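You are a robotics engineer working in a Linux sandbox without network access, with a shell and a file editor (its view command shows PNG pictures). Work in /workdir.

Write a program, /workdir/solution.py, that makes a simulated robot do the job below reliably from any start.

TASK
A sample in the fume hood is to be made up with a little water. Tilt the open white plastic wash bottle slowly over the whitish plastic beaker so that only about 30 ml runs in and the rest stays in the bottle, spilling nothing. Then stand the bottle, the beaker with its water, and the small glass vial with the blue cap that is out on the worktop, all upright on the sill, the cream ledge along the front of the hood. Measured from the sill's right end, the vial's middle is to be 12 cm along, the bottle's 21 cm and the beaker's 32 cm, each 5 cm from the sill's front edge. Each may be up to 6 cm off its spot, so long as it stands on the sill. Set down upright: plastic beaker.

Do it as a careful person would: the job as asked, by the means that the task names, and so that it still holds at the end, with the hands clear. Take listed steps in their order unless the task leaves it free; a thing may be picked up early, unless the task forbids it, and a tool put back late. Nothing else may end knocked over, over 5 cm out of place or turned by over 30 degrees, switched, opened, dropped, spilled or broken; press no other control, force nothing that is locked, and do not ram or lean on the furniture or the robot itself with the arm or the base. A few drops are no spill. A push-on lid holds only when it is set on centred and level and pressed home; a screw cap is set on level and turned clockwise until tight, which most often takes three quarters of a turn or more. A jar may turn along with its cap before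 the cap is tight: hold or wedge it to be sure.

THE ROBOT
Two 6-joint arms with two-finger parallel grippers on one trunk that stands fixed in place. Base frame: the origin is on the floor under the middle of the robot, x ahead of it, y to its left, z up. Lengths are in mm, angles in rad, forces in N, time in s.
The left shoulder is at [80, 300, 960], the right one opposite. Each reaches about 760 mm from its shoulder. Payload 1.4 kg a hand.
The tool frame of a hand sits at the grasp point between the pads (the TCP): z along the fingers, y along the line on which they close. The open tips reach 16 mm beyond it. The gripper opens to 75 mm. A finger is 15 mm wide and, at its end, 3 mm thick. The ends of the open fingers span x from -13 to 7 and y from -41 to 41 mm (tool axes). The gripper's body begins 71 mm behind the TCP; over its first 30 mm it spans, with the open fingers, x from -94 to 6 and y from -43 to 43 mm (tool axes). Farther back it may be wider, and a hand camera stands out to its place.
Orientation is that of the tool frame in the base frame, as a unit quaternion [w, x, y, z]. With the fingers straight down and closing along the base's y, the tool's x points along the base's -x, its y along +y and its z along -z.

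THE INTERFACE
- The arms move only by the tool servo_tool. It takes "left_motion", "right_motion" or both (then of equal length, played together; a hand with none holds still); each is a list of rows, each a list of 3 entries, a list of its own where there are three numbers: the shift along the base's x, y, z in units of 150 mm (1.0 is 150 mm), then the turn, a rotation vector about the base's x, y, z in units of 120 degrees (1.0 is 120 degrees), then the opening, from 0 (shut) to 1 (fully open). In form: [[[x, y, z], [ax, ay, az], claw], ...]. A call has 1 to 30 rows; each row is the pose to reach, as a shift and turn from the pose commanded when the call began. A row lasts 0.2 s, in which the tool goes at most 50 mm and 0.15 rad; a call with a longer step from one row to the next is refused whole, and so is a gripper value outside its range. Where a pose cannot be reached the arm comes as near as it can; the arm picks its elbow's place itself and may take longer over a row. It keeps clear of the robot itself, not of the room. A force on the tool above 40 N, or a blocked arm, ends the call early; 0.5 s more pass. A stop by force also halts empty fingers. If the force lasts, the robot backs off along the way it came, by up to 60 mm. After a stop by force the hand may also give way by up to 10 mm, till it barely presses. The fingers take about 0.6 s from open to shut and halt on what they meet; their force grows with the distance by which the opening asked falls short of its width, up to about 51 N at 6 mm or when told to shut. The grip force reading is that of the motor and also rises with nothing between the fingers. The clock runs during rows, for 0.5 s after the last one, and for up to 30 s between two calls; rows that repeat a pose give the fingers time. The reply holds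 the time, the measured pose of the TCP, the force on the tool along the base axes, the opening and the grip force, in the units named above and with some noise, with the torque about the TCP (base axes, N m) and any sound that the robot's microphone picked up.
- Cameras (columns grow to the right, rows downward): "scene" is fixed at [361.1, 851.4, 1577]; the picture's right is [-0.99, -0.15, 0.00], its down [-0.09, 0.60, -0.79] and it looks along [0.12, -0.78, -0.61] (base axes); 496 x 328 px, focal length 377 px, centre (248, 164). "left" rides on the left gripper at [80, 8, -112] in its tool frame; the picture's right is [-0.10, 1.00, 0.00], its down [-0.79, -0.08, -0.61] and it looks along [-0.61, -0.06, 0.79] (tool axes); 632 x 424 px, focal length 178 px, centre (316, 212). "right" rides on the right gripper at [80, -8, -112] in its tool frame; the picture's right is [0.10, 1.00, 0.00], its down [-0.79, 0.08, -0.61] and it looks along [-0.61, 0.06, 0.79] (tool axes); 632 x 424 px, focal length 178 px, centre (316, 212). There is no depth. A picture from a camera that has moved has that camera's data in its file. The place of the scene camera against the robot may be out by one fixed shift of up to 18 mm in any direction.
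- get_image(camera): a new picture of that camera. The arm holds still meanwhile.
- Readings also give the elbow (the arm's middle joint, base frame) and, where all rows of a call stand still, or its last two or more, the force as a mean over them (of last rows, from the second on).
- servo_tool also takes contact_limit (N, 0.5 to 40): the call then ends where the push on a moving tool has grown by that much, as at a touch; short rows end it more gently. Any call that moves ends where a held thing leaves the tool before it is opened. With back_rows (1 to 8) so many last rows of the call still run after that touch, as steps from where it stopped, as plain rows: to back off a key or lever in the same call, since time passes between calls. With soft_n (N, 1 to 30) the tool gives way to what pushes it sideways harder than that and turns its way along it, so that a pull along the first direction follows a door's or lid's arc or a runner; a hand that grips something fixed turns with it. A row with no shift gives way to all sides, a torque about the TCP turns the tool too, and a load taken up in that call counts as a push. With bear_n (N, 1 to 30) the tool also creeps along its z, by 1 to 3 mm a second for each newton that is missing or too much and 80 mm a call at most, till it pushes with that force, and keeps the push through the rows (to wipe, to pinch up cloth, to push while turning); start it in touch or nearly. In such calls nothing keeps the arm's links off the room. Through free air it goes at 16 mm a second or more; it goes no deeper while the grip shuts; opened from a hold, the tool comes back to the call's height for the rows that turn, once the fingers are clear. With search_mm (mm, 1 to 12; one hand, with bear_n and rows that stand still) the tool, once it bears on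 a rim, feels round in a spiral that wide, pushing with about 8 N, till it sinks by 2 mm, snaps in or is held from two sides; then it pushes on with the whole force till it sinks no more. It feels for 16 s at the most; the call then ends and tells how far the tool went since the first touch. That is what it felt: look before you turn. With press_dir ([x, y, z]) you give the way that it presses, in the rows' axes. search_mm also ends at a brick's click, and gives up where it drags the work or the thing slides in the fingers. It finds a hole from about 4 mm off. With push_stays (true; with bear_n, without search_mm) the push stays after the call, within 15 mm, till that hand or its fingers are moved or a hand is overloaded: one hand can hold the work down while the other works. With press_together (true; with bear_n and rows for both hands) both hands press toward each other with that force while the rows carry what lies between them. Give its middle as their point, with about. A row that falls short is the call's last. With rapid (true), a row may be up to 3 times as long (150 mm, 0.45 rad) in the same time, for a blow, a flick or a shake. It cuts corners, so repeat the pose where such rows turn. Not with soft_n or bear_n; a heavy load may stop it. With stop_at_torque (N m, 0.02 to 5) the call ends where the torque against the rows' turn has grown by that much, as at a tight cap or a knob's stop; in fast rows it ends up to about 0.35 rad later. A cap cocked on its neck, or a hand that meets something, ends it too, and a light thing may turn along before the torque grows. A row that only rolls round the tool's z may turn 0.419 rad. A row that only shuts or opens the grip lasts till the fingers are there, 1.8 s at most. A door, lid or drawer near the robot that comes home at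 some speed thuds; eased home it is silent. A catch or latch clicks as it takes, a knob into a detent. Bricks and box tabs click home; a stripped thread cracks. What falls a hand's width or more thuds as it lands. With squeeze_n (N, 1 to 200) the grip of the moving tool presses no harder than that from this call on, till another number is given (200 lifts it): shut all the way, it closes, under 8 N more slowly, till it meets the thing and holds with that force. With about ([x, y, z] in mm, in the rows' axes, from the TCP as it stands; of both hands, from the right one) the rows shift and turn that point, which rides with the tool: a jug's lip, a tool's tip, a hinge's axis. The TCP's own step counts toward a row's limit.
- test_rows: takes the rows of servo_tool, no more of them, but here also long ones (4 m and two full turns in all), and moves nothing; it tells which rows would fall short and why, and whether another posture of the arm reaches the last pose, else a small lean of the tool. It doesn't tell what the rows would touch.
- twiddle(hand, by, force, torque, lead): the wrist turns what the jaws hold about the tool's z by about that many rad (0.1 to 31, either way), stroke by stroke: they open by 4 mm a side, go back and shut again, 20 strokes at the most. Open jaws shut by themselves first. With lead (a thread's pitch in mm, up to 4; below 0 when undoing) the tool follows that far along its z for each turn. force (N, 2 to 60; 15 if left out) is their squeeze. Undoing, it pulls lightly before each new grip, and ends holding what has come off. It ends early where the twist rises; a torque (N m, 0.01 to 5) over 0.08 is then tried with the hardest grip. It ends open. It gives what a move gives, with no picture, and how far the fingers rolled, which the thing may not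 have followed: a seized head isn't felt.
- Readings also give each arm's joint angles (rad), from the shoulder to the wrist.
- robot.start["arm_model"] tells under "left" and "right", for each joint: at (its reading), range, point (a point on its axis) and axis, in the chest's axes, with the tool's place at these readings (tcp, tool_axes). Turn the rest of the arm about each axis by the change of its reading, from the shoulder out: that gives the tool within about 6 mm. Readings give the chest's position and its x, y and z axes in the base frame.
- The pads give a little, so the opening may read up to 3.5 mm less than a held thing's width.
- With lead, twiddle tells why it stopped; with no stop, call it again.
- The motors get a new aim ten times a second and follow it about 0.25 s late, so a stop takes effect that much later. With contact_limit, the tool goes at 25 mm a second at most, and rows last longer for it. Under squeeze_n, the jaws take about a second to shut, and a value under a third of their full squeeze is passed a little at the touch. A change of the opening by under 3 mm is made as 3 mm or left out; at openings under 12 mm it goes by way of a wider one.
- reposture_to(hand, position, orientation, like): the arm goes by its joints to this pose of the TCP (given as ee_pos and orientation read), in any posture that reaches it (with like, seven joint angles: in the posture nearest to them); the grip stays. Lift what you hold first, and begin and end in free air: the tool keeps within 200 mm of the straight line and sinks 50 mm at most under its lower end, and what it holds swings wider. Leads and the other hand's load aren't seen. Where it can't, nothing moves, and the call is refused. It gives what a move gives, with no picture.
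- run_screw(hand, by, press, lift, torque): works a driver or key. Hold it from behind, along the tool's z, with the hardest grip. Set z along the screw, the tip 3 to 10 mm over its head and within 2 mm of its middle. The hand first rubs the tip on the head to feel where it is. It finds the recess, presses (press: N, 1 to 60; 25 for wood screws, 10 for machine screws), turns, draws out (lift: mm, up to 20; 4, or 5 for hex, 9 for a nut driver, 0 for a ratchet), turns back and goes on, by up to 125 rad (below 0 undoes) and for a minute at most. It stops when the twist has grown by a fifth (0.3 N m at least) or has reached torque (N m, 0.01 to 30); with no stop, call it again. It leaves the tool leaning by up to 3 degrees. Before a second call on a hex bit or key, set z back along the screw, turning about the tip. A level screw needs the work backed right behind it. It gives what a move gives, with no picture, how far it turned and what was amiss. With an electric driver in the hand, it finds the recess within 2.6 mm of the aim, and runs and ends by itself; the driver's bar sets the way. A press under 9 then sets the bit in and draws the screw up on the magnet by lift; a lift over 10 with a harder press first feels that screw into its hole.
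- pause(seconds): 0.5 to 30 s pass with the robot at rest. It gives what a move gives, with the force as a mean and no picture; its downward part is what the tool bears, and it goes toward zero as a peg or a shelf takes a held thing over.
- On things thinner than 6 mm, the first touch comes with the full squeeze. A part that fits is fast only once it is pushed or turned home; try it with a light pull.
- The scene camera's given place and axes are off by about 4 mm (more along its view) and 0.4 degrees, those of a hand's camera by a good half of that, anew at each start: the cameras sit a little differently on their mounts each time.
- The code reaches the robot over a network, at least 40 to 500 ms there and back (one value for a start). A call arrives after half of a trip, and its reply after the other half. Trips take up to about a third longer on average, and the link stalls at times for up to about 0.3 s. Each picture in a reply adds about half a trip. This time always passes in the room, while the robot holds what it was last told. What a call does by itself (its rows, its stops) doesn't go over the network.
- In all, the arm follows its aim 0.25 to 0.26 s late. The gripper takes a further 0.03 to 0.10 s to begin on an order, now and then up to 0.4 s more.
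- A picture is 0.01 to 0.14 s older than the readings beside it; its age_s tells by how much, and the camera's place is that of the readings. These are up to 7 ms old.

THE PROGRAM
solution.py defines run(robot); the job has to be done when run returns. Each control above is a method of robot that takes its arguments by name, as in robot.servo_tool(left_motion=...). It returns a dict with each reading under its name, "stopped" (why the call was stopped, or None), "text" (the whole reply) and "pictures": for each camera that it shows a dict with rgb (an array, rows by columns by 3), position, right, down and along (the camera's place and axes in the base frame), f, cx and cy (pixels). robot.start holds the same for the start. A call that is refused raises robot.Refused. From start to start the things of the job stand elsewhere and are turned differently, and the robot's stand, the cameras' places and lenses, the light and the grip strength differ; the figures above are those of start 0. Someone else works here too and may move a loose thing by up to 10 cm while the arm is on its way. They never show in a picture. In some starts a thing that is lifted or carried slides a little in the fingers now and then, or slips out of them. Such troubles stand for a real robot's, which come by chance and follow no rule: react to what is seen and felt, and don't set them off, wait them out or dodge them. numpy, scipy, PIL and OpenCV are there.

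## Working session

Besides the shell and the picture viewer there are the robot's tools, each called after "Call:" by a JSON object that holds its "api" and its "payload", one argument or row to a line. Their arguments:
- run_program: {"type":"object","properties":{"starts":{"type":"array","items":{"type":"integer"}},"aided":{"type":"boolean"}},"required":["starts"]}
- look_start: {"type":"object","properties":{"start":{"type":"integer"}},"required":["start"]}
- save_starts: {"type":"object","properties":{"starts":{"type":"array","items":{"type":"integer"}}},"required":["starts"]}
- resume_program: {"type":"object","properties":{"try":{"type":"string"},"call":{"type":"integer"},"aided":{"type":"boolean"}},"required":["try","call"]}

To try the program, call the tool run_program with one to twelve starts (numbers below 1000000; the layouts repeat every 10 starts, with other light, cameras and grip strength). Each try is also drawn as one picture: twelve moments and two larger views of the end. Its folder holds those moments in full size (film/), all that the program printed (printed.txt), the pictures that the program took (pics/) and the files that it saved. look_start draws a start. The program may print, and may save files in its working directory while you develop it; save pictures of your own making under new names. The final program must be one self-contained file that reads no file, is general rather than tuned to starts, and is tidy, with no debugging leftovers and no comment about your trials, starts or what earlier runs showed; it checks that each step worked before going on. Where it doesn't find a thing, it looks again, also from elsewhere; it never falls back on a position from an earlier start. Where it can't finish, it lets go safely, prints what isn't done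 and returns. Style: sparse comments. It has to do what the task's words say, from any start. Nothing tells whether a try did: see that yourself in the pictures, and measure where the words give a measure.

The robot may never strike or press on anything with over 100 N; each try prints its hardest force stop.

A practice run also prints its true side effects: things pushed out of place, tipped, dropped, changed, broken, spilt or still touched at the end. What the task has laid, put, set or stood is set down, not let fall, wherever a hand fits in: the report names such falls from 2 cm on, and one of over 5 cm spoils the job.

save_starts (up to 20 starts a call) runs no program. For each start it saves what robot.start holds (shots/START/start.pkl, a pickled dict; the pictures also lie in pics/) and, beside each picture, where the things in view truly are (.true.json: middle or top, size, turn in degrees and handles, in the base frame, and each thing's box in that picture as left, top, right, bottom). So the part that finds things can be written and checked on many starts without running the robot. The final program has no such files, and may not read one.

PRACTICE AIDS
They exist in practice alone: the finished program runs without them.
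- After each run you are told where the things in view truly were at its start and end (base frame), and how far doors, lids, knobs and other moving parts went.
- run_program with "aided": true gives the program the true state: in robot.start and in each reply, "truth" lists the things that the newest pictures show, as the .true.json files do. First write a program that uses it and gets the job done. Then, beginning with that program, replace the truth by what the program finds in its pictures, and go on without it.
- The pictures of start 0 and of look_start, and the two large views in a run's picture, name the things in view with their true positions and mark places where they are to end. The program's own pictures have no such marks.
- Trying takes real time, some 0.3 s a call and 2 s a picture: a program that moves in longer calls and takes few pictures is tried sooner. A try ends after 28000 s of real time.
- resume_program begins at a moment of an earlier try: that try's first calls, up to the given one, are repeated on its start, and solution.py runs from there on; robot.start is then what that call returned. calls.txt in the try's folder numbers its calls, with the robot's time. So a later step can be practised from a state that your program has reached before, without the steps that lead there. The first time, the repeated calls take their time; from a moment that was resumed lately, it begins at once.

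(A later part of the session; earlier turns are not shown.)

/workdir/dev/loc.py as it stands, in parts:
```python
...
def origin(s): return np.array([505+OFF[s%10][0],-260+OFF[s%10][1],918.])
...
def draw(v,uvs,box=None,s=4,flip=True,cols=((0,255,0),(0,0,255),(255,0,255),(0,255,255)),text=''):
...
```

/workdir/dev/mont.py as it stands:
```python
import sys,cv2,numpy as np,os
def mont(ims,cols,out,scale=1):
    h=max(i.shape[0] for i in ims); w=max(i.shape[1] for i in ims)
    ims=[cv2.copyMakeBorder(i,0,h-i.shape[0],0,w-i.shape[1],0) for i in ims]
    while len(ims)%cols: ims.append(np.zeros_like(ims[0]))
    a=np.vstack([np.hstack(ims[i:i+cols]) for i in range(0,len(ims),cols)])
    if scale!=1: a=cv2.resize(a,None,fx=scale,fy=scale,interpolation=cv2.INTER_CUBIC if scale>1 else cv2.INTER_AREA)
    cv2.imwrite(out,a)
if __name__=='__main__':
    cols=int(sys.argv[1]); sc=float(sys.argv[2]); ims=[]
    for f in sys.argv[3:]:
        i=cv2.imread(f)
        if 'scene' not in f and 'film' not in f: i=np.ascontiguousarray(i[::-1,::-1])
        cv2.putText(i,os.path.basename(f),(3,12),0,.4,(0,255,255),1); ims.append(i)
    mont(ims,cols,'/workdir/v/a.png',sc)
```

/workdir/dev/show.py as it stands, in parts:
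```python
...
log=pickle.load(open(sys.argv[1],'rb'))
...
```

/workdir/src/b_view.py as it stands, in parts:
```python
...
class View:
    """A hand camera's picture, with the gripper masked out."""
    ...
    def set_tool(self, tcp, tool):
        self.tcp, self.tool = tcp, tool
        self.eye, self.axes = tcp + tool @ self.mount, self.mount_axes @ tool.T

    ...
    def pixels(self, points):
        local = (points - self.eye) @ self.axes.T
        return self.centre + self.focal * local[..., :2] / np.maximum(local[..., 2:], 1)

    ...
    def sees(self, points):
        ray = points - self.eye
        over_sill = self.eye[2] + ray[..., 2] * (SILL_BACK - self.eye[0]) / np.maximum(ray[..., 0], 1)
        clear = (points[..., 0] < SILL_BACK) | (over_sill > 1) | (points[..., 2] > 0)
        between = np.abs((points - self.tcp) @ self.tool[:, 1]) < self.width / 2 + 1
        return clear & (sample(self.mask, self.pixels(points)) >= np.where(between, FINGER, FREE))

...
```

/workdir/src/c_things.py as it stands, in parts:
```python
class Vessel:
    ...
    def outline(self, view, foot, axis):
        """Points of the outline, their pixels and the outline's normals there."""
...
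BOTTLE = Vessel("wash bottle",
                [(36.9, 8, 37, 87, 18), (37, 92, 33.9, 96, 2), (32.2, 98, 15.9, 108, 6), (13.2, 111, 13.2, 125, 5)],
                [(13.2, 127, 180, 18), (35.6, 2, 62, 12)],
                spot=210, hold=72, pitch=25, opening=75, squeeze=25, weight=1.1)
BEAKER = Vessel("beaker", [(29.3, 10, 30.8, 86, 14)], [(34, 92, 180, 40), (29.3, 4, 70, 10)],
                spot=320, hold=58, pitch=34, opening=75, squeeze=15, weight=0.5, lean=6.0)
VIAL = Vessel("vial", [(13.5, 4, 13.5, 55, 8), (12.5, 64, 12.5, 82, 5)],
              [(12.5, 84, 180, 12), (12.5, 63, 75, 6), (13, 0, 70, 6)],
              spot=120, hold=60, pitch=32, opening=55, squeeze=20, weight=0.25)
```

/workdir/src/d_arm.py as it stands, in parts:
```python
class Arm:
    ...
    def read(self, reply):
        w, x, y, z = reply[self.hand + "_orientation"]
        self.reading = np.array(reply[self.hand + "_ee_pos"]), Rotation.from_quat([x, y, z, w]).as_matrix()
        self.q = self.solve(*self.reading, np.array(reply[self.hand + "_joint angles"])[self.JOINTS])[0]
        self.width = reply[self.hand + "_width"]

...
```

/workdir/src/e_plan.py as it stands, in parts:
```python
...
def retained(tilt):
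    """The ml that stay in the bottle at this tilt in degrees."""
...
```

View /workdir/runs/007_start3/film.png

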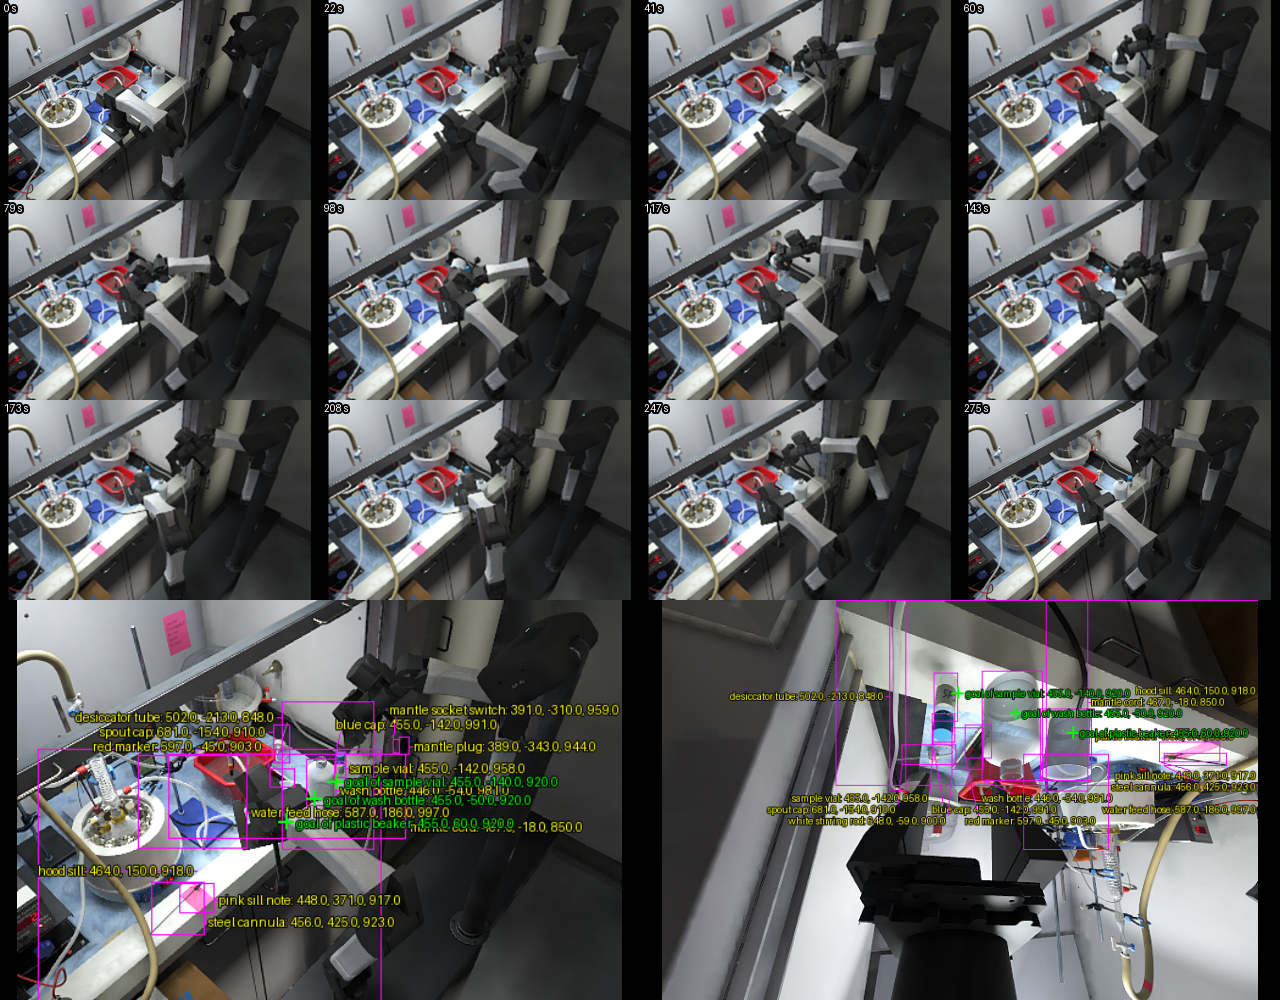

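```bash
cd /workdir; cat runs/007_start3/trace.txt | cut -c1-230
```

```text
[1 4s] move left find_hood 12 to [ 270.  310. 1030.] miss [-0.7  0.8  0.3] [ 0.1 -0.3 -0.1] bias [ 3  4 -2  1  1  3] w 75.0
[2 7s] move right find_hood 13 to [ 235.6 -461.4 1030. ] miss [-1.6  0.3  0.4] [-0.1  0.7  0.1] bias [-2 -1  4 -7 -7  2] w 75.0
[3 11s] move right find_hood 13 to [ 260. -200. 1070.] miss [-1.   3.8 -0.6] [0.4 0.6 0.1] bias [-9 -6  7 -9 -6 -6] w 75.0
[4 11s] look 0 right find_hood n 4 tcp [-139.2   12.4  151. ] jump [ 71.8   8.6 -18.4] [ 3.2 -1.7 -0.1]
[5 11s] look 1 left find_hood n 4 tcp [-126.2  568.5  109.4] jump [ 8.4 -2.1  6.6] [-1.  -0.8  0.3]
[6 14s] grip right 75.0 0.1
[7 17s] move right pick>find>park 10 to [ -5. 130. 172.] miss [ 0.1 -1.2  0.1] [ 0.2 -0.2  0. ] bias [-7 -1  1 -4 -3 -4] w 75.0
[8 17s] look 2 right pick>find n 4 tcp [-14.  135.3 174.1] jump [-9.1  6.5  2. ] [-0.   0.1  0.1]
[8 17s]     all wash bottle [148.9 111.8 -26.6] tilt 0.8 score 0.67 tool [-42.5 -57.6 197.1] pitch 51.0 roll 0.1 | mid [150. 112.  37.] true [143. 106.  42.] 0
[9 22s] move right pick 9 to [64.5 96.8 95.1] miss [-0.1 -2.4  0.5] [-0.1  0.4 -0. ] bias [ -2   0   4 -12   0  -2] w 75.0
[10 22s] look 3 right pick n 2 tcp [63.4 90.7 98.5] jump [-0.9 -3.8  2.9] [-0.7 -0.   0.1]
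[10 22s]     near wash bottle [146.3 116.3 -25.5] tilt 1.1 score 0.62 tool [  0.8  10.8 101.6] pitch 29.2 roll -1.2 | mid [148. 116.  38.] true [143. 106.  42.] 0
[11 25s] move right pick 6 to [ 92.3 105.9  79. ] miss [-0.9  1.3  1.6] [-0.  -0.3  0.2] bias [-5  3  2 -9  0 -1] w 75.0
[12 25s] look 4 right pick n 2 tcp [ 89.9 103.2  81.7] jump [-1.5 -4.   1.1] [-0.4 -0.3 -0.2]
[12 25s]     near wash bottle [145.4 115.2 -23.7] tilt 1.3 score 0.60 tool [ 0.5  1.8 67.2] pitch 28.2 roll -0.4 | mid [147. 115.  40.] true [143. 106.  42.] 0
[13 28s] move right pick 6 to [108.7 108.3  70.9] miss [ 1.7 -0.2  0.8] [ 0.1 -0.1  0. ] bias [-3  1  5 -9  1 -1] w 75.0
[14 28s] look 5 right pick n 1 tcp [110.3 108.2  72. ] jump [-0.1  0.1  0.3] [-0.1 -0.   0.1]
[14 28s]     near wash bottle [144.9 113.3 -23.8] tilt 0.6 score 0.70 tool [ 2.7 -1.2 42.9] pitch 29.5 roll 0.2 | mid [146. 113.  40.] true [143. 106.  42.] 0
[15 33s] move right pick 15 to [143.9 113.1  49.2] miss [-0.5 -0.9 -0.5] [-0.   0.6 -0.2] bias [-3  1  5 -9  1 -1] w 75.0
[16 33s] look 6 right pick n 1 tcp [143.7 112.3  49.1] jump [0.2 0.2 0.3] [ 0.1 -0.1  0. ]
[16 33s]     near wash bottle [145.  114.7 -24. ] tilt 0.2 score 0.74 tool [0.2 2.1 1.8] pitch 30.3 roll 0.2 | mid [145. 115.  39.] true [143. 106.  42.] 0
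[17 35s] grip right 71.9 26.4
[18 38s] move right pick 5 to [144.1 112.6  52.5] miss [-0.9 -1.  -2. ] [-0.3  0.5  0.1] bias [-3  1  5 -9  1 -1] w 71.9
[19 41s] move right pick 9 to [144.1 112.6  98.5] miss [-1.  -1.  -2.1] [-0.5  0.8 -0.2] bias [ -3  -2  10 -17  -2  -1] w 71.9
[20 41s] look 7 right pick n 1 tcp [142.4 111.1  95.9] jump [-0.8 -0.5 -0.5] [-0.1  0.1 -0.1]
[20 41s]     hand wash bottle [143.  112.1  22.8] tilt 1.0 score 0.74 tool [-0.1  0.8  2.3] pitch 29.8 roll -0.3 | mid [144. 112.  86.] true [144. 103.  88.] 1
[21 44s] move left pour>park 8 to [-60. 490. 150.] miss [ 1.7 -0.8 -1.6] [0.  0.5 0.1] bias [ 1 -3  0  1  0  1] w 75.0
[22 48s] move right pour>volume 13 to [103.4 168.6 153. ] miss [-2.   0.9 -3.5] [-0.1  0.7  0.3] bias [ -4  -3   7 -20   1  -2] w 71.9
[24 50s] look 8 right pour>volume n 1 tcp [101.5 169.6 150. ] jump [0.1 0.1 0.1] [ 0.1  0.  -0. ]
[24 50s]     near wash bottle [105.1 173.2  76.4] tilt 1.7 score 0.62 tool [0.  1.3 3. ] pitch 31.9 roll -0.8 | mid [104. 172. 140.] true [105. 164. 141.] 0
[24 50s]     hand wash bottle [105.1 173.2  76.4] tilt 1.7 score 0.62 tool [0.  1.3 3. ] pitch 31.9 roll -0.8 | mid [104. 172. 140.] true [105. 164. 141.] 0
[25 53s] move right pour>volume 4 to [103.4 153.6 168. ] miss [ 0.2 -1.7 -1.6] [-0.2  0.2 -0.3] bias [ -3  -3   6 -21  -1  -1] w 71.9
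[27 55s] look 9 right pour>volume n 1 tcp [103.5 151.5 166.5] jump [-0.2 -0.3 -0.2] [-0.2 -0.   0. ]
[27 55s]     near wash bottle [108.4 154.1  92.9] tilt 2.2 score 0.62 tool [0.1 0.9 3.1] pitch 32.4 roll -0.6 | mid [106. 153. 156.] true [106. 148. 158.] 1
[27 55s]     hand wash bottle [108.4 154.1  92.9] tilt 2.2 score 0.62 tool [0.1 0.9 3.1] pitch 32.4 roll -0.6 | mid [106. 153. 156.] true [106. 148. 158.] 1
[28 58s] move right pour>volume 3 to [103.4 138.6 183. ] miss [ 0.3  0.8 -0.4] [ 0.2 -0.1  0.1] bias [ -3  -3   4 -17   0  -2] w 71.9
[30 60s] look 10 right pour>volume n 1 tcp [103.3 139.3 182.9] jump [-0.5 -0.1 -0.1] [ 0.  0. -0.]
[30 60s]     hand wash bottle [108.6 142.7 109.2] tilt 2.6 score 0.68 tool [0.1 0.9 3.4] pitch 32.2 roll -0.5 | mid [106. 141. 173.] true [106. 136. 175.] 0
[30 60s] level 24.740142269908482 [np.float64(24.740142269908482), np.float64(24.991259281649157), np.float64(24.6348343664485)]
[31 60s] look 11 left pour n 4 tcp [-64.8 485.8 150.1] jump [-6.5 -3.4  1.7] [0.2 0.1 0.2]
[31 60s]     all beaker [137.2 284.2 -20.7] tilt 8.7 score 0.80 tool [-138.   -58.4  260.4] pitch 56.5 roll 6.3 | mid [136. 291.  25.] true [132. 296.  28.] 7
[32 60s] look 12 right pour n 1 tcp [103.4 139.2 182.9] jump [ 0.  -0.1  0. ] [-0. -0. -0.]
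[32 60s]     near beaker [132.3 295.  -19.2] tilt 6.7 score 0.87 tool [ 84.8 143.5 142.2] pitch 28.7 roll 6.4 | mid [131. 300.  26.] true [132. 296.  28.] 7
[32 60s] plan 119.99999999999999 40 [133.1 300.2 131.2] (np.float64(84.39643372069604), np.float64(98.51468918881936)) 0.0s
[33 67s] move right pour 13 to [186.1 202.7 161.9] miss [-0.2 -1.2  1.9] [ 0.3 -0.5  0.1] bias [-2  5 -4 -9  2 -1] w 71.9
[35 79s] move right pour 49 to [158.3 253.4 136.4] miss [-0.2  0.8  0.9] [ 0.5 -0.1 -0. ] bias [-2  5 -2 -9  4 -4] w 71.9
[36 79s] look 13 right pour n 4 tcp [160.8 249.4 136.1] jump [ 2.7 -4.9 -1.2] [ 0.3  0.4 -0.4]
[36 79s]     hand wash bottle [197.2 184.5 127.6] tilt 84.3 score 0.63 tool [2.  0.7 2.2] pitch 31.4 roll -0.3 | mid [166. 240. 134.] true [169. 241. 129.] 86
[38 93s] move right pour 58 to [158.  254.  139.9] miss [ 0.   0.6 -5.2] [-0.1  0.3 -0. ] bias [-3  2 -7 -6  5 -6] w 71.9
[39 93s] look 14 right pour n 4 tcp [157.7 254.4 135.6] jump [-0.3 -0.2  0.9] [-0.2 -0.1 -0.1]
[40 98s] move right pour 15 to [157.8 254.3 141.6] miss [ 0.5  0.4 -0.5] [-0.1 -0.  -0.2] bias [ -3  -3   1 -10   2  -8] w 71.6
[41 98s] look 15 left pour n 4 tcp [-64.3 486.5 150. ] jump [ 0.5  0.7 -0.1] [0.1 0.  0. ]
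[43 104s] look 16 left pour n 4 tcp [-64.4 486.4 150. ] jump [-0.1 -0.2 -0. ] [-0. -0. -0.]
[44 104s] look 17 right pour n 3 tcp [158.1 254.6 142. ] jump [-0.  -0.3  0.4] [-0.3 -0.  -0. ]
[45 110s] move right pour 21 to [158.3 253.4 136.4] miss [ 1.7 -0.7  3.3] [-0.4 -0.5 -0.2] bias [ -2 -10   9 -17  -4  -4] w 71.6
[47 122s] move right pour 49 to [186.1 202.7 161.9] miss [0.2 1.6 4.4] [ 0.2 -0.9  0.2] bias [ -4  -6   6 -10  -4  -3] w 71.6
[48 126s] move right pour>volume 13 to [104.4 169.1 154.9] miss [ 1.  -0.5  1.2] [0.1 0.1 0.5] bias [  0  -8  12 -14   4   0] w 71.6
[50 128s] look 18 right pour>volume n 1 tcp [105.3 169.5 156.7] jump [-0.1  0.8  0.6] [ 0.1 -0.   0.2]
[50 128s]     near wash bottle [107.1 172.   81.6] tilt 1.2 score 0.57 tool [2.  1.  2.7] pitch 32.5 roll -0.6 | mid [106. 171. 145.] true [108. 169. 147.] 1
[50 128s]     hand wash bottle [107.1 172.   81.6] tilt 1.2 score 0.57 tool [2.  1.  2.7] pitch 32.5 roll -0.6 | mid [106. 171. 145.] true [108. 169. 147.] 1
[51 131s] move right pour>volume 3 to [104.4 154.1 169.9] miss [ 0.2 -0.4  1.6] [ 0.1 -0.3 -0.2] bias [  0  -7  12 -12   3  -1] w 71.6
[53 133s] look 19 right pour>volume n 1 tcp [104.3 154.  171.9] jump [-0.3  0.5 -0. ] [0.1 0.  0.1]
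[53 133s]     near wash bottle [112.9 157.6  98.3] tilt 3.0 score 0.64 tool [-1.4  0.7  5.5] pitch 34.1 roll 0.0 | mid [110. 157. 162.] true [107. 155. 163.] 1
[53 133s]     hand wash bottle [112.9 157.6  98.3] tilt 3.0 score 0.64 tool [-1.4  0.7  5.5] pitch 34.1 roll 0.0 | mid [110. 157. 162.] true [107. 155. 163.] 1
[54 136s] move right pour>volume 3 to [104.4 139.1 184.9] miss [0.3 0.7 0.2] [-0.  -0.3 -0.2] bias [-2 -6  9 -7 -2 -2] w 71.6
[56 138s] look 20 right pour>volume n 1 tcp [104.4 139.8 185.4] jump [-0.5  0.1 -0. ] [ 0.  -0.   0.1]
[56 138s]     hand wash bottle [112.6 142.7 111.8] tilt 2.7 score 0.67 tool [-1.4  0.7  5.5] pitch 33.7 roll 0.1 | mid [110. 142. 175.] true [108. 141. 177.] 1
[56 138s] level 13.041695586747727 [np.float64(15.968324757626648), np.float64(13.06537213010076), np.float64(12.796503477067956)]
[57 143s] move right place 15 to [ 45.  208.1  98.9] miss [-0.9 -0.5  0.5] [0.1 0.2 0.6] bias [ 0 -3  8 -9  6  2] w 71.6
[58 143s] look 21 right place n 4 tcp [ 45.3 207.5  99.4] jump [ 1.2 -0.1 -0. ] [-0.1 -0.1 -0.1]
[58 143s]     hand wash bottle [ 50.8 209.   25.1] tilt 0.5 score 0.68 tool [-1.   0.3  5.7] pitch 34.2 roll 0.4 | mid [ 50. 209.  89.] true [ 47. 205.  89.] 4
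[59 146s] move right place 6 to [ 45.  208.4  82.4] miss [-1.6 -0.6 -0.6] [-0.3 -0.1 -0.2] bias [-3  0  3 -8 -1  1] w 71.6
[60 146s] look 22 right place n 4 tcp [ 43.9 208.2  81.8] jump [0.5 0.3 0.1] [0.1 0.  0.1]
[60 146s]     hand wash bottle [ 49.8 209.5   7.1] tilt 0.6 score 0.70 tool [-0.8  0.2  6. ] pitch 34.6 roll 0.4 | mid [ 49. 210.  71.] true [ 45. 205.  72.] 4
[61 149s] move right place 8 to [ 44.8 208.5  73.8] miss [-0.3 -0.5  1.6] [ 0.3 -0.3 -0.2] bias [-3  0  3 -8 -1  1] w 71.6
[62 151s] move right place 5 to [ 44.8 208.5  73.8] miss [-0.   0.6  2. ] [ 0.  -0.   0.2] bias [-3  0  3 -8 -1  1] w 71.6
[63 151s] look 23 right place n 4 tcp [ 45.  209.3  75.7] jump [ 0.1  0.2 -0.1] [0.  0.1 0. ]
[63 151s]     hand wash bottle [ 50.3 210.9   0.9] tilt 0.1 score 0.72 tool [-0.8  0.4  6.1] pitch 34.8 roll 0.5 | mid [ 50. 211.  64.] true [ 45. 207.  66.] 5
[64 153s] grip right 75.0 0.0
[65 157s] move right place 14 to [ 12.9 201.1  98.4] miss [-0.8  0.9 -2. ] [-0.1  0.2  0. ] bias [-3  0  3 -8 -1  1] w 75.0
[66 160s] move right place 8 to [-34.8 188.6 132.5] miss [-0.1  0.3 -6.1] [-0.4  0.8  0.1] bias [-1 -6  0 -8  4  0] w 75.0
[67 160s] look 24 right place n 4 tcp [-33.9 188.8 126.1] jump [ 0.9 -0.1 -0.3] [-0.   0.  -0.1]
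[67 160s]     near wash bottle [ 44.8 209.3  -0.3] tilt 0.5 score 0.87 tool [-2.8 -0.2 97.4] pitch 36.0 roll 0.1 | mid [ 44. 209.  63.] true [ 41. 206.  63.] 0
[68 163s] move right place>park 6 to [ -5. 130. 172.] miss [-0.4  1.4  1. ] [ 0.1 -0.3 -0.1] bias [-4 -5 -1 -6  1 -3] w 75.0
[69 165s] grip left 75.0 0.1
[70 167s] move left pick>find>park 3 to [-60. 490. 150.] miss [-0.6  0.2 -2.2] [-0.   0.1 -0.4] bias [ 3 -2 -5  3  4  5] w 75.0
[71 167s] look 25 left pick>find n 4 tcp [-60.8 490.  147.8] jump [-0.2 -0.2 -0. ] [-0.  -0.1 -0.2]
[71 167s]     all beaker [136.8 287.1 -20.8] tilt 8.5 score 0.81 tool [-135.3  -58.5  258.6] pitch 55.9 roll 6.0 | mid [135. 294.  25.] true [132. 296.  28.] 7
[72 173s] move left pick 15 to [ 61.4 335.9  90.8] miss [-0.9 -0.5  1.1] [0.1 0.1 0.1] bias [ 1 -1 -2 -3  1  4] w 75.0
[73 173s] look 26 left pick n 4 tcp [ 60.6 341.5  92.2] jump [0.1 6.1 0.3] [ 0.6  0.2 -0. ]
[73 173s]     near beaker [132.8 288.5 -18.6] tilt 8.1 score 0.88 tool [-0.6 -6.3 99. ] pitch 38.4 roll 0.2 | mid [131. 295.  27.] true [132. 296.  28.] 7
[74 176s] move left pick 5 to [ 83.2 322.5  74.2] miss [-0.5 -0.5  1.3] [-0.3 -0.2  0.2] bias [ 0  2 -4  1 -1  2] w 75.0
[75 176s] look 27 left pick n 4 tcp [ 81.7 322.5  75.9] jump [-1.   0.5  0.4] [0.1 0.1 0. ]
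[75 176s]     near beaker [131.7 288.8 -17.9] tilt 8.0 score 0.84 tool [ 0.8  0.6 65.9] pitch 37.6 roll 0.1 | mid [131. 295.  28.] true [132. 296.  28.] 7
[76 179s] move left pick 5 to [ 97.2 314.8  64.2] miss [0.1 0.1 1.2] [-0.1 -0.1  0.3] bias [-1  3 -4  0 -4  2] w 75.0
[77 179s] look 28 left pick n 4 tcp [ 96.3 314.7  65.6] jump [-0.9 -0.3  0.2] [ 0.   0.  -0.1]
[77 179s]     near beaker [131.8 290.3 -17.2] tilt 7.0 score 0.79 tool [ 0.2  0.6 45.6] pitch 37.7 roll -1.2 | mid [130. 296.  28.] true [132. 296.  28.] 7
[78 184s] move left pick 16 to [128.6 297.9  41.5] miss [-0.2 -0.9  1.3] [-0.1  0.1  0.1] bias [-1  3 -4  0 -4  2] w 75.0
[79 184s] look 29 left pick n 1 tcp [128.6 297.4  42.7] jump [ 0.2  0.4 -0.1] [-0.1  0.   0.2]
[79 184s]     near beaker [131.7 287.8 -16.9] tilt 8.1 score 0.78 tool [ 0.8 -0.6  2.9] pitch 38.5 roll 0.9 | mid [130. 294.  29.] true [132. 296.  28.] 7
[80 187s] grip left 63.2 11.6
[81 190s] move left pick 5 to [130.7 296.7  46.6] miss [0.3 0.1 0.4] [0.2 0.2 0. ] bias [-1  3 -4  0 -4  2] w 63.2
[82 192s] move left pick 7 to [130.7 296.7  85.5] miss [ 0.6 -0.2 -5.4] [0.5 0.7 0.1] bias [-1 -5  1 -5 -4  2] w 63.2
[83 192s] look 30 left pick n 1 tcp [131.  296.5  79.7] jump [-0.3  0.  -0.4] [ 0.1  0.  -0.1]
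[83 192s]     hand beaker [130.1 288.9  18.7] tilt 6.6 score 0.76 tool [ 3.3 -1.   1.3] pitch 37.2 roll 0.8 | mid [130. 294.  64.] true [133. 295.  64.] 6
[84 196s] move left place 10 to [ 51.2 320.4  86.4] miss [-1.7 -2.2 -1. ] [-0.4  0.  -0. ] bias [-4 -3 -5  1 -4 -3] w 63.2
[85 196s] look 31 left place n 4 tcp [ 50.5 318.1  85.9] jump [ 1.  -0.   0.5] [-0.1 -0.1 -0. ]
[85 196s]     hand beaker [ 49.5 317.6  24.6] tilt 0.5 score 0.78 tool [ 3.3 -0.7  1.2] pitch 37.3 roll 0.6 | mid [ 49. 318.  71.] true [ 51. 318.  71.] 1
[86 199s] move left place 6 to [ 51.3 320.1  69.3] miss [1.4 1.5 2.6] [ 0.2 -0.1  0.1] bias [-2 -3  1 -5 -4 -1] w 63.2
[87 199s] look 32 left place n 4 tcp [ 52.5 321.2  72.1] jump [-0.2 -0.4  0.2] [-0.  -0.  -0.2]
[87 199s]     hand beaker [ 51.4 321.2  10.6] tilt 0.3 score 0.79 tool [ 3.4 -0.8  1.3] pitch 37.3 roll 0.6 | mid [ 51. 321.  57.] true [ 52. 320.  57.] 1
[88 203s] move left place 11 to [ 51.3 320.2  60.5] miss [ 2.8 -2.3  5.8] [-0.8 -1.   0.2] bias [-2 -3  1 -5 -4 -1] w 63.2
[89 205s] move left place 5 to [ 51.3 320.2  60.5] miss [ 2.9 -3.   5. ] [-0.8 -1.5 -0.2] bias [-2 -3  1 -5 -4 -1] w 62.9
[90 205s] look 33 left place n 4 tcp [ 54.9 317.4  66.3] jump [0.7 0.2 0.8] [-0.1 -0.1  0.2]
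[90 205s]     near beaker [ 53.  318.7   2.8] tilt 0.9 score 0.57 tool [ 6.3 -0.2  0.6] pitch 36.3 roll 0.1 | mid [ 52. 319.  49.] true [ 53. 319.  52.] 4
[90 205s]     hand beaker [ 53.  318.7   2.8] tilt 0.9 score 0.57 tool [ 6.3 -0.2  0.6] pitch 36.3 roll 0.1 | mid [ 52. 319.  49.] true [ 53. 319.  52.] 4
[91 208s] grip left 75.0 0.0
[92 212s] move left place 14 to [ 22.8 334.4  85.2] miss [-0.8 -0.1 -1.2] [-0.2  0.3  0. ] bias [-2 -3  1 -5 -4 -1] w 75.0
[93 214s] move left place 8 to [-19.5 356.8 121.3] miss [-0.  -0.5  1.1] [-0.2 -0.  -0.1] bias [-1 -2  2 -5 -2 -1] w 75.0
[94 214s] look 34 left place n 4 tcp [-19.1 356.  122.3] jump [ 0.5 -0.3 -0.1] [-0.1  0.  -0. ]
[94 214s]     near beaker [ 55.6 316.1  14.2] tilt 0.7 score 0.58 tool [-11.2   0.1  98.4] pitch 36.1 roll 0.2 | mid [ 56. 316.  60.] true [ 54. 317.  51.] 9
[95 218s] move left place>park 10 to [-60. 490. 150.] miss [-0.4  0.6 -1. ] [ 0. -0.  0.] bias [ 0 -1 -2 -3 -2  0] w 75.0
[96 220s] grip right 54.9 0.1
[97 222s] move right pick>find>park 3 to [ -5. 130. 172.] miss [-1.4 -0.8 -2.2] [-0.3  0.6  0. ] bias [-4 -5 -2 -6  1 -3] w 54.9
[98 222s] look 35 right pick>find n 4 tcp [ -6.5 129.6 169.9] jump [-0.2  0.4  0.1] [ 0.3 -0.1 -0.1]
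[98 222s]     all vial [220.6 119.9 -25.2] tilt 0.2 score 0.59 tool [-92.4 -56.9 241.2] pitch 52.5 roll -0.0 | mid [221. 120.  15.] true [215. 120.  18.] 0
[99 227s] move right pick 12 to [142.2 100.1  93.6] miss [ 0.4 -2.2  2.7] [-0.  -0.4  0. ] bias [-1 -1 -3 -5  3  0] w 54.9
[100 227s] look 36 right pick n 1 tcp [142.   97.8  95.6] jump [-0.5 -0.  -0.7] [0.  0.  0.1]
[100 227s]     near vial [217.8 123.7 -24.5] tilt 0.1 score 0.61 tool [ 2.3  6.6 99.8] pitch 35.8 roll 0.1 | mid [218. 124.  15.] true [215. 120.  18.] 0
[101 230s] move right pick 5 to [166.6 111.   73.6] miss [-0.5  0.8  1.9] [-0.2 -0.1  0. ] bias [ -3   0   1 -10   0   1] w 54.9
[102 230s] look 37 right pick n 1 tcp [166.  111.4  75.2] jump [-0.1 -0.4 -0.3] [ 0.  -0.1 -0. ]
[102 230s]     near vial [216.7 126.1 -23.7] tilt 1.0 score 0.64 tool [ 1.3  1.8 64.8] pitch 36.7 roll -0.7 | mid [216. 126.  16.] true [215. 120.  18.] 0
[103 233s] move right pick 5 to [180.2 116.4  62.1] miss [ 0.9 -0.7  2.1] [ 0.3 -0.2  0. ] bias [-1  1  2 -9  3  1] w 54.9
[104 233s] look 38 right pick n 1 tcp [180.6 116.2  63.9] jump [-0.4  0.5 -0.3] [ 0.1 -0.   0.1]
[104 233s]     near vial [216.6 124.3 -23.6] tilt 1.0 score 0.60 tool [ 2.1 -1.5 45.1] pitch 35.7 roll 0.4 | mid [216. 124.  16.] true [215. 120.  18.] 0
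[105 238s] move right pick 16 to [214.1 123.4  37.5] miss [-0.  -0.2  2. ] [-0.  -0.4 -0.2] bias [-1  1  2 -9  3  1] w 54.9
[106 238s] look 39 right pick n 0 tcp [213.9 123.1  39.3] jump [-0.2 -0.1 -0.3] [-0.1  0.   0. ]
[106 238s]     near vial [218.3 124.6 -24.5] tilt 0.8 score 0.57 tool [1.  0.1 5.3] pitch 35.6 roll -0.1 | mid [218. 124.  15.] true [215. 120.  18.] 0
[107 242s] grip right 24.2 18.7
[108 244s] move right pick 5 to [216.  123.4  42.8] miss [ 0.3 -0.7 -0.1] [-0.  -0.  -0.2] bias [-1  1  2 -9  3  1] w 24.2
[109 247s] move right pick 9 to [216.  123.4  89.3] miss [ 0.8 -0.5 -4.5] [-0.3  0.5 -0. ] bias [ -1  -5   5 -12   2   1] w 24.2
[110 247s] look 40 right pick n 0 tcp [217.4 124.7  86.7] jump [0.6 1.8 1.9] [ 0.6 -0.3  0.2]
[110 247s]     near vial [226.8 127.9  22.6] tilt 0.4 score 0.55 tool [-2.2  0.5 10.3] pitch 34.9 roll -0.0 | mid [227. 128.  63.] true [217. 120.  63.] 1
[110 247s]     hand vial [226.8 127.9  22.6] tilt 0.4 score 0.55 tool [-2.2  0.5 10.3] pitch 34.9 roll -0.0 | mid [227. 128.  63.] true [217. 120.  63.] 1
[111 254s] move right place 21 to [ 41.2 115.9  89.1] miss [-1.1  1.2  0.4] [ 0.2 -0.3  0.3] bias [-3 -2  0 -7  3  1] w 24.2
[112 254s] look 41 right place n 4 tcp [ 40.  114.5  89.2] jump [-0.  -2.6 -0.3] [-0.8  0.3 -0.4]
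[112 254s]     near vial [ 40.8 115.8  26.3] tilt 4.2 score 0.66 tool [ 4.4  1.2 -0.9] pitch 39.3 roll -0.3 | mid [ 38. 115.  66.] true [ 39. 111.  66.] 1
[112 254s]     hand vial [ 40.8 115.8  26.3] tilt 4.2 score 0.66 tool [ 4.4  1.2 -0.9] pitch 39.3 roll -0.3 | mid [ 38. 115.  66.] true [ 39. 111.  66.] 1
[113 257s] move right place 9 to [ 53.7 120.2  70.8] miss [-0.5  1.3  0.3] [-0.2 -0.1  0.4] bias [-3 -2  1 -7  4  1] w 24.2
[114 257s] look 42 right place n 4 tcp [ 52.6 121.   71.2] jump [-0.5 -0.5  0. ] [-0.1 -0.  -0.1]
[114 257s]     hand vial [ 49.7 120.    8.4] tilt 0.9 score 0.66 tool [ 4.3  1.1 -0.8] pitch 39.5 roll 0.2 | mid [ 49. 120.  48.] true [ 50. 117.  48.] 5
[115 261s] move right place 9 to [ 53.5 120.3  61.8] miss [2.  0.3 1.7] [ 0.1 -0.5 -0.3] bias [-3 -2  1 -7  4  1] w 24.2
[116 263s] move right place 5 to [ 53.5 120.3  61.8] miss [2.5 0.1 1.6] [ 0.4 -0.6 -0.1] bias [-3 -2  1 -7  4  1] w 24.2
[117 263s] look 43 right place n 4 tcp [ 55.6 120.5  64.1] jump [-0.4  0.1  0.8] [-0.  -0.1  0.1]
[117 263s]     hand vial [ 52.3 120.4   0.9] tilt 0.7 score 0.69 tool [ 4.9  1.  -1. ] pitch 39.5 roll 0.2 | mid [ 52. 120.  41.] true [ 53. 119.  41.] 4
[118 265s] grip right 55.2 0.1
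[119 269s] move right place 14 to [ 24.4 107.3  86.3] miss [ 0.6 -0.6  0.7] [-0.1 -0.  -0.2] bias [-3 -2  1 -7  4  1] w 55.2
[120 272s] move right place 7 to [-18.3  89.8 124.7] miss [0.7 0.6 1.8] [ 0.  -0.2  0. ] bias [-4 -3  5 -8  3  1] w 55.2
[121 272s] look 44 right place n 4 tcp [-16.6  90.5 126.2] jump [ 1.   0.1 -0.3] [ 0.  -0.  -0.1]
[121 272s]     near vial [ 55.3 121.5  -1.4] tilt 1.1 score 0.63 tool [  3.    1.4 102.6] pitch 40.6 roll 0.2 | mid [ 55. 121.  39.] true [ 50. 118.  40.] 0
[122 275s] move right place>park 5 to [ -5. 130. 172.] miss [ 1.2  1.1 -1.8] [0.1 0.1 0.1] bias [-3 -5  3 -5  5  1] w 55.2
```

```bash
cd /workdir; cat dev/show.py dev/crop.py; python3 - <<'E'
exec(open('/workdir/dev/loc.py').read())
L=pickle.load(open('runs/007_start3/log.pkl','rb'))
for i in (13,14,15,16,17,33,34,44):
    e=L[i]
    print(i,e['t'],[(n,np.array(t['centre'])-origin(3),t['tilt']) for n,t in e['truth'].items() if n in('wash bottle','plastic beaker')])
print(L[34]['truth']['plastic beaker'])
E
python3 dev/show.py runs/007_start3/log.pkl 2 1 15 16 33 34
```

```text
import sys,pickle,cv2,numpy as np
sys.path.insert(0,'/workdir/dev')
from mont import mont
# usage: show.py log cols scale idx...
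log=pickle.load(open(sys.argv[1],'rb'))
if len(sys.argv)==2:
    print([(i,e['tag'],e['cam']) for i,e in enumerate(log)]); sys.exit()
ims=[]
for i in sys.argv[4:]:
    e=log[int(i)]; im=np.ascontiguousarray(np.asarray(e['pic']['rgb'])[...,::-1])
    if e['cam']!='scene': im=np.ascontiguousarray(im[::-1,::-1])
    cv2.putText(im,'%s %s'%(i,e['tag']),(3,12),0,.45,(0,255,255),1); ims.append(im)
mont(ims,int(sys.argv[2]),'/workdir/v/a.png',float(sys.argv[3]))
import sys,pickle,cv2,numpy as np
sys.path.insert(0,'/workdir/dev')
from mont import mont
# usage: crop.py cols scale x0,y0,x1,y1 (in flipped image) log:idx...
ims=[];cache={}
x0,y0,x1,y1=map(int,sys.argv[3].split(','));s=float(sys.argv[2])
for a in sys.argv[4:]:
    f,i=a.split(':'); 
    if f not in cache: cache[f]=pickle.load(open('/workdir/runs/%s/log.pkl'%f,'rb'))
    e=cache[f][int(i)]; im=np.ascontiguousarray(np.asarray(e['pic']['rgb'])[...,::-1])
    if e['cam']!='scene': im=np.ascontiguousarray(im[::-1,::-1])
    im=cv2.resize(im[y0:y1,x0:x1],None,fx=s,fy=s,interpolation=cv2.INTER_CUBIC)
    cv2.putText(im,'%s %s'%(a,e['tag']),(3,12),0,.45,(0,255,255),1); ims.append(im)
mont(ims,int(sys.argv[1]),'/workdir/v/a.png')
13 79.0 [('wash bottle', array([169., 241., 129.]), 86), ('plastic beaker', array([132., 296.,  28.]), 7)]
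14 93.3 [('wash bottle', array([167., 245., 129.]), 99), ('plastic beaker', array([132., 296.,  28.]), 7)]
15 98.1 [('wash bottle', array([167., 245., 135.]), 101), ('plastic beaker', array([132., 296.,  28.]), 7)]
16 103.5 [('wash bottle', array([167., 246., 135.]), 101), ('plastic beaker', array([132., 296.,  28.]), 7)]
17 103.5 [('wash bottle', array([167., 246., 135.]), 101), ('plastic beaker', array([132., 296.,  28.]), 7)]
33 205.2 [('wash bottle', array([ 41., 206.,  63.]), 0), ('plastic beaker', array([ 53., 319.,  52.]), 4)]
34 214.3 [('wash bottle', array([ 41., 206.,  63.]), 0), ('plastic beaker', array([ 54., 317.,  51.]), 9)]
44 271.9 [('wash bottle', array([ 41., 206.,  63.]), 0), ('plastic beaker', array([ 54., 317.,  51.]), 9)]
{'name': 'plastic beaker', 'centre': [459.0, 57.0, 969.0], 'size': [68.0, 65.0, 94.0], 'yaw': -93.0, 'tilt': 9, 'foot_top_z': [915.0, 1022.0]}
```

View /workdir/v/a.png

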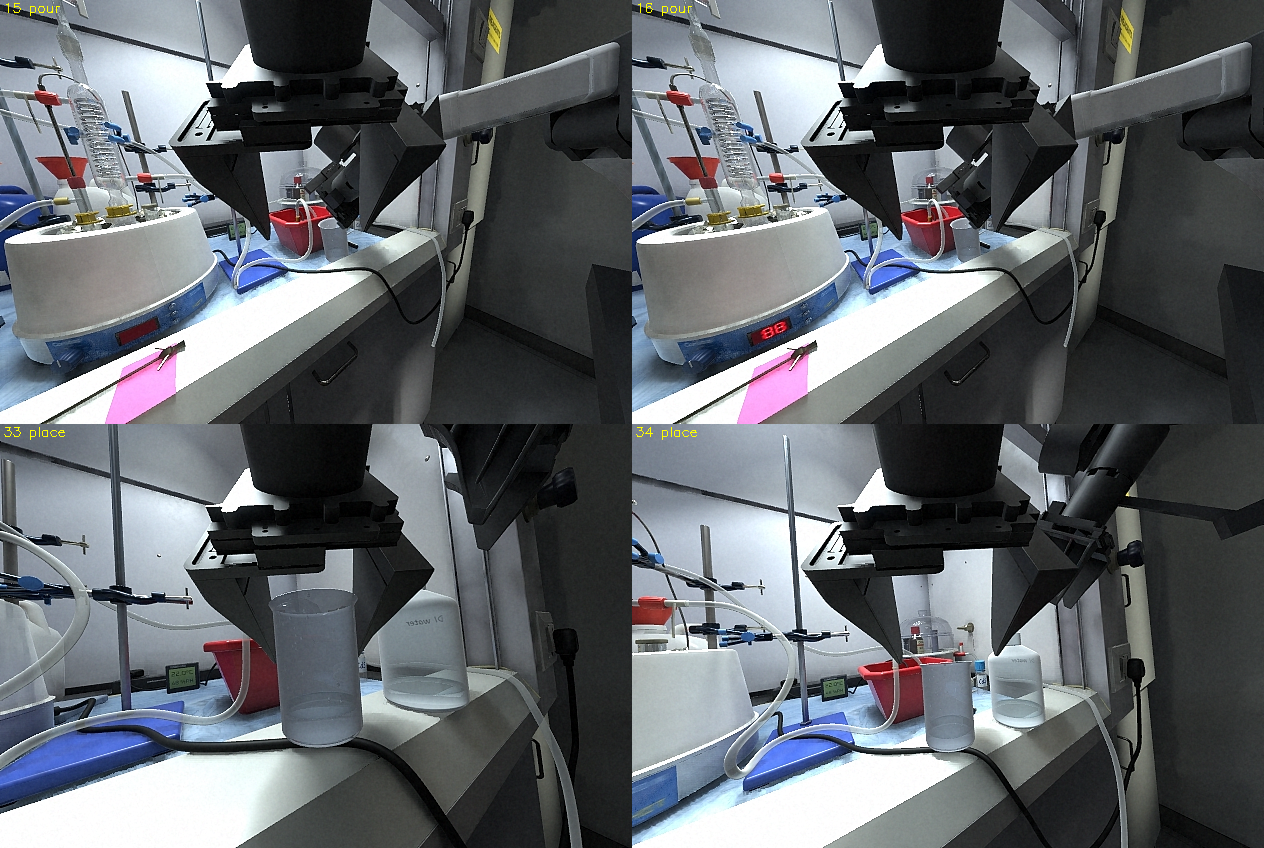

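```bash
cd /workdir
cat >> dev/loc.py <<'E'
def load(run): return pickle.load(open(f'/workdir/runs/{run}/log.pkl','rb'))
def view(e):
    v=View(e['pic'],e['p'],e['R'],e['w']); v.set_tool(*e['pose']); return v
VS={'wash bottle':BOTTLE,'beaker':BEAKER,'vial':VIAL}
E
cat > dev/fits.py <<'E'
# usage: fits.py run cols scale idx...
exec(open('/workdir/dev/loc.py').read())
L=load(sys.argv[1]); ims=[]
for i in sys.argv[4:]:
    e=L[int(i)]; v=view(e); n,f,a,s=e['fits'][-1]
    p,uv,_=VS[n].outline(v,f,a); ok=v.sees(p)
    ims.append(draw(v,[uv[ok],uv[~ok]],s=float(sys.argv[3]),text=f'{i} {s:.2f}'))
mont(ims,int(sys.argv[2]),'/workdir/v/a.png')
E
python3 dev/fits.py 007_start3 4 3 6 7 8 10 13 20 22 24
```

```text
(no output)
```

View /workdir/v/a.png

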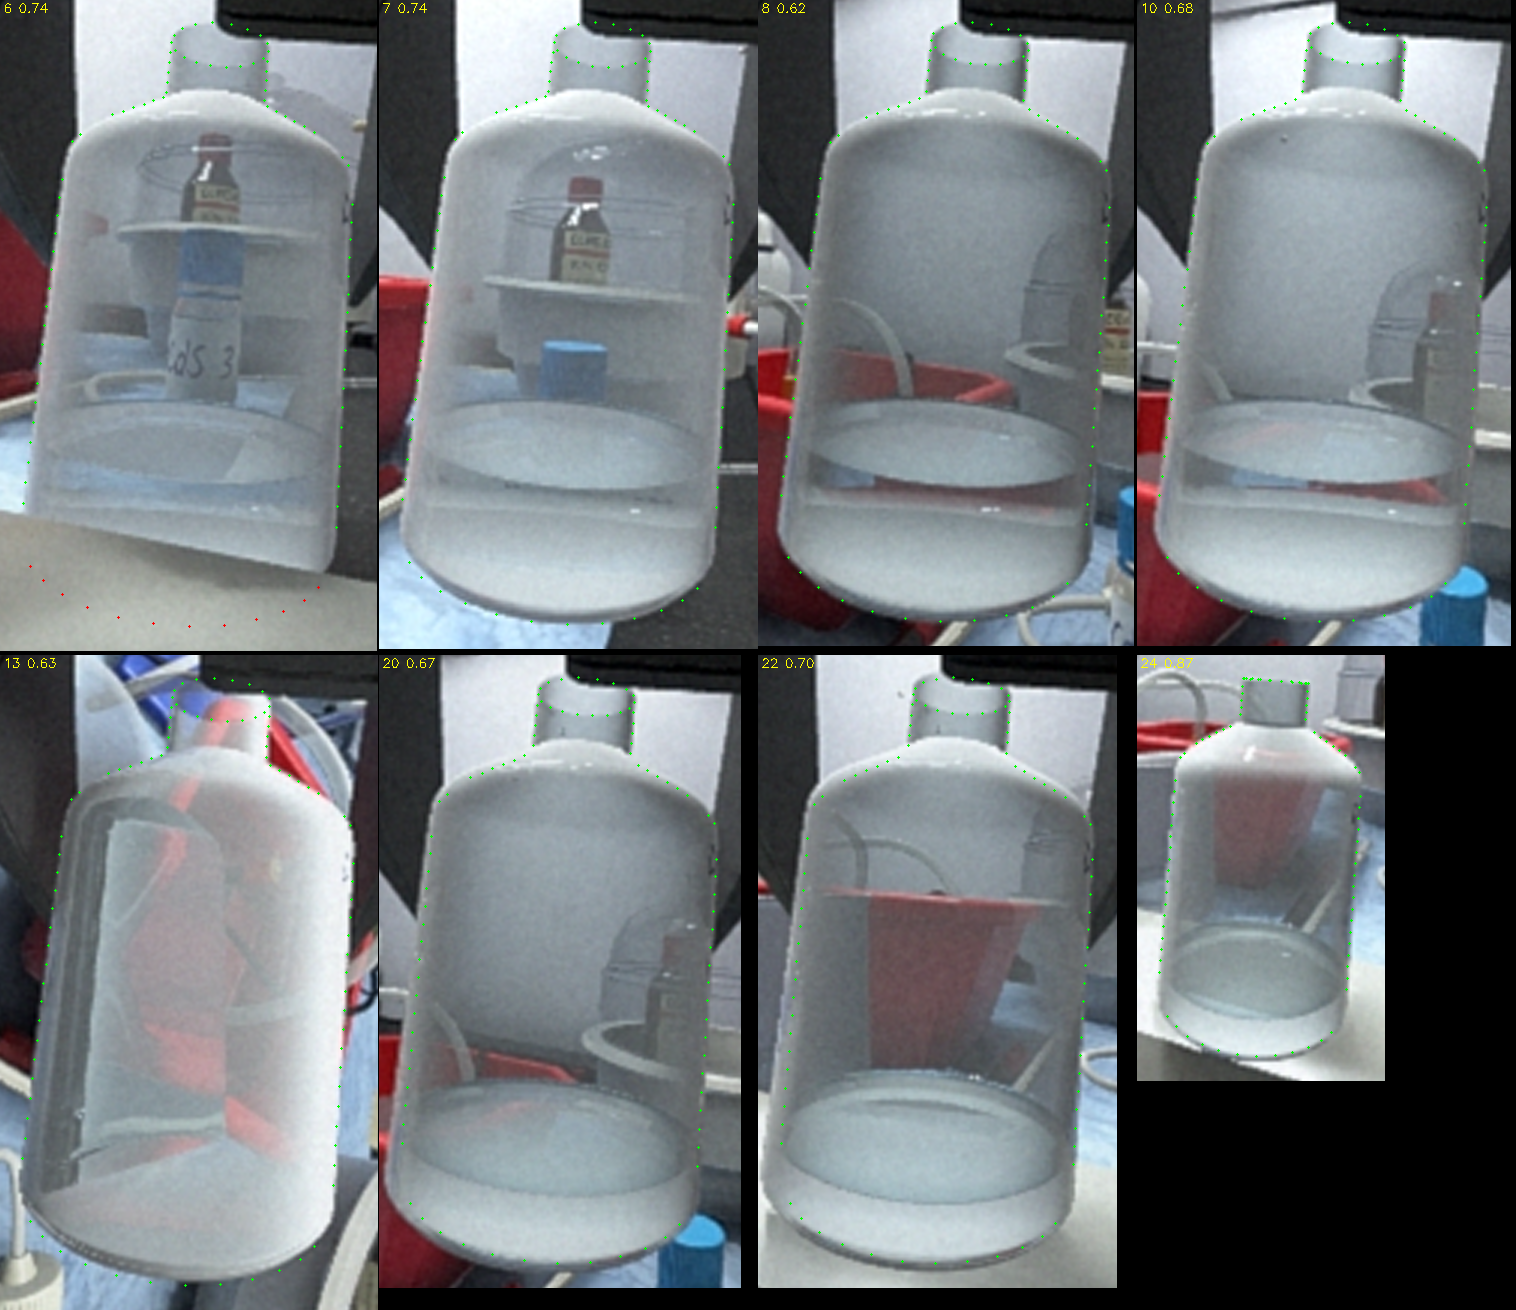

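```bash
cd /workdir; cat > dev/t20.py <<'E'
exec(open('/workdir/dev/loc.py').read())
L=load('007_start3')
v=view(L[6]); n,f,a,s=L[6]['fits'][-1]
v=view(L[7]); n,f,a,s=L[7]['fits'][-1]
g=((f-v.tcp)@v.tool,a@v.tool)
ims=[]
for i in (7,8,10,20,22,17):
    v=view(L[i]); f,a=v.tcp+v.tool@g[0],v.tool@g[1]
    p,uv,_=BOTTLE.outline(v,f,a)
    c=v.pixels(f+12*a)
    ims.append(draw(v,[uv],box=np.round([c[0]-62,c[1]-48,c[0]+62,c[1]+30]),s=6,text=str(i)))
mont(ims,2,'/workdir/v/a.png')
E
python3 dev/t20.py
```

```text
(no output)
```

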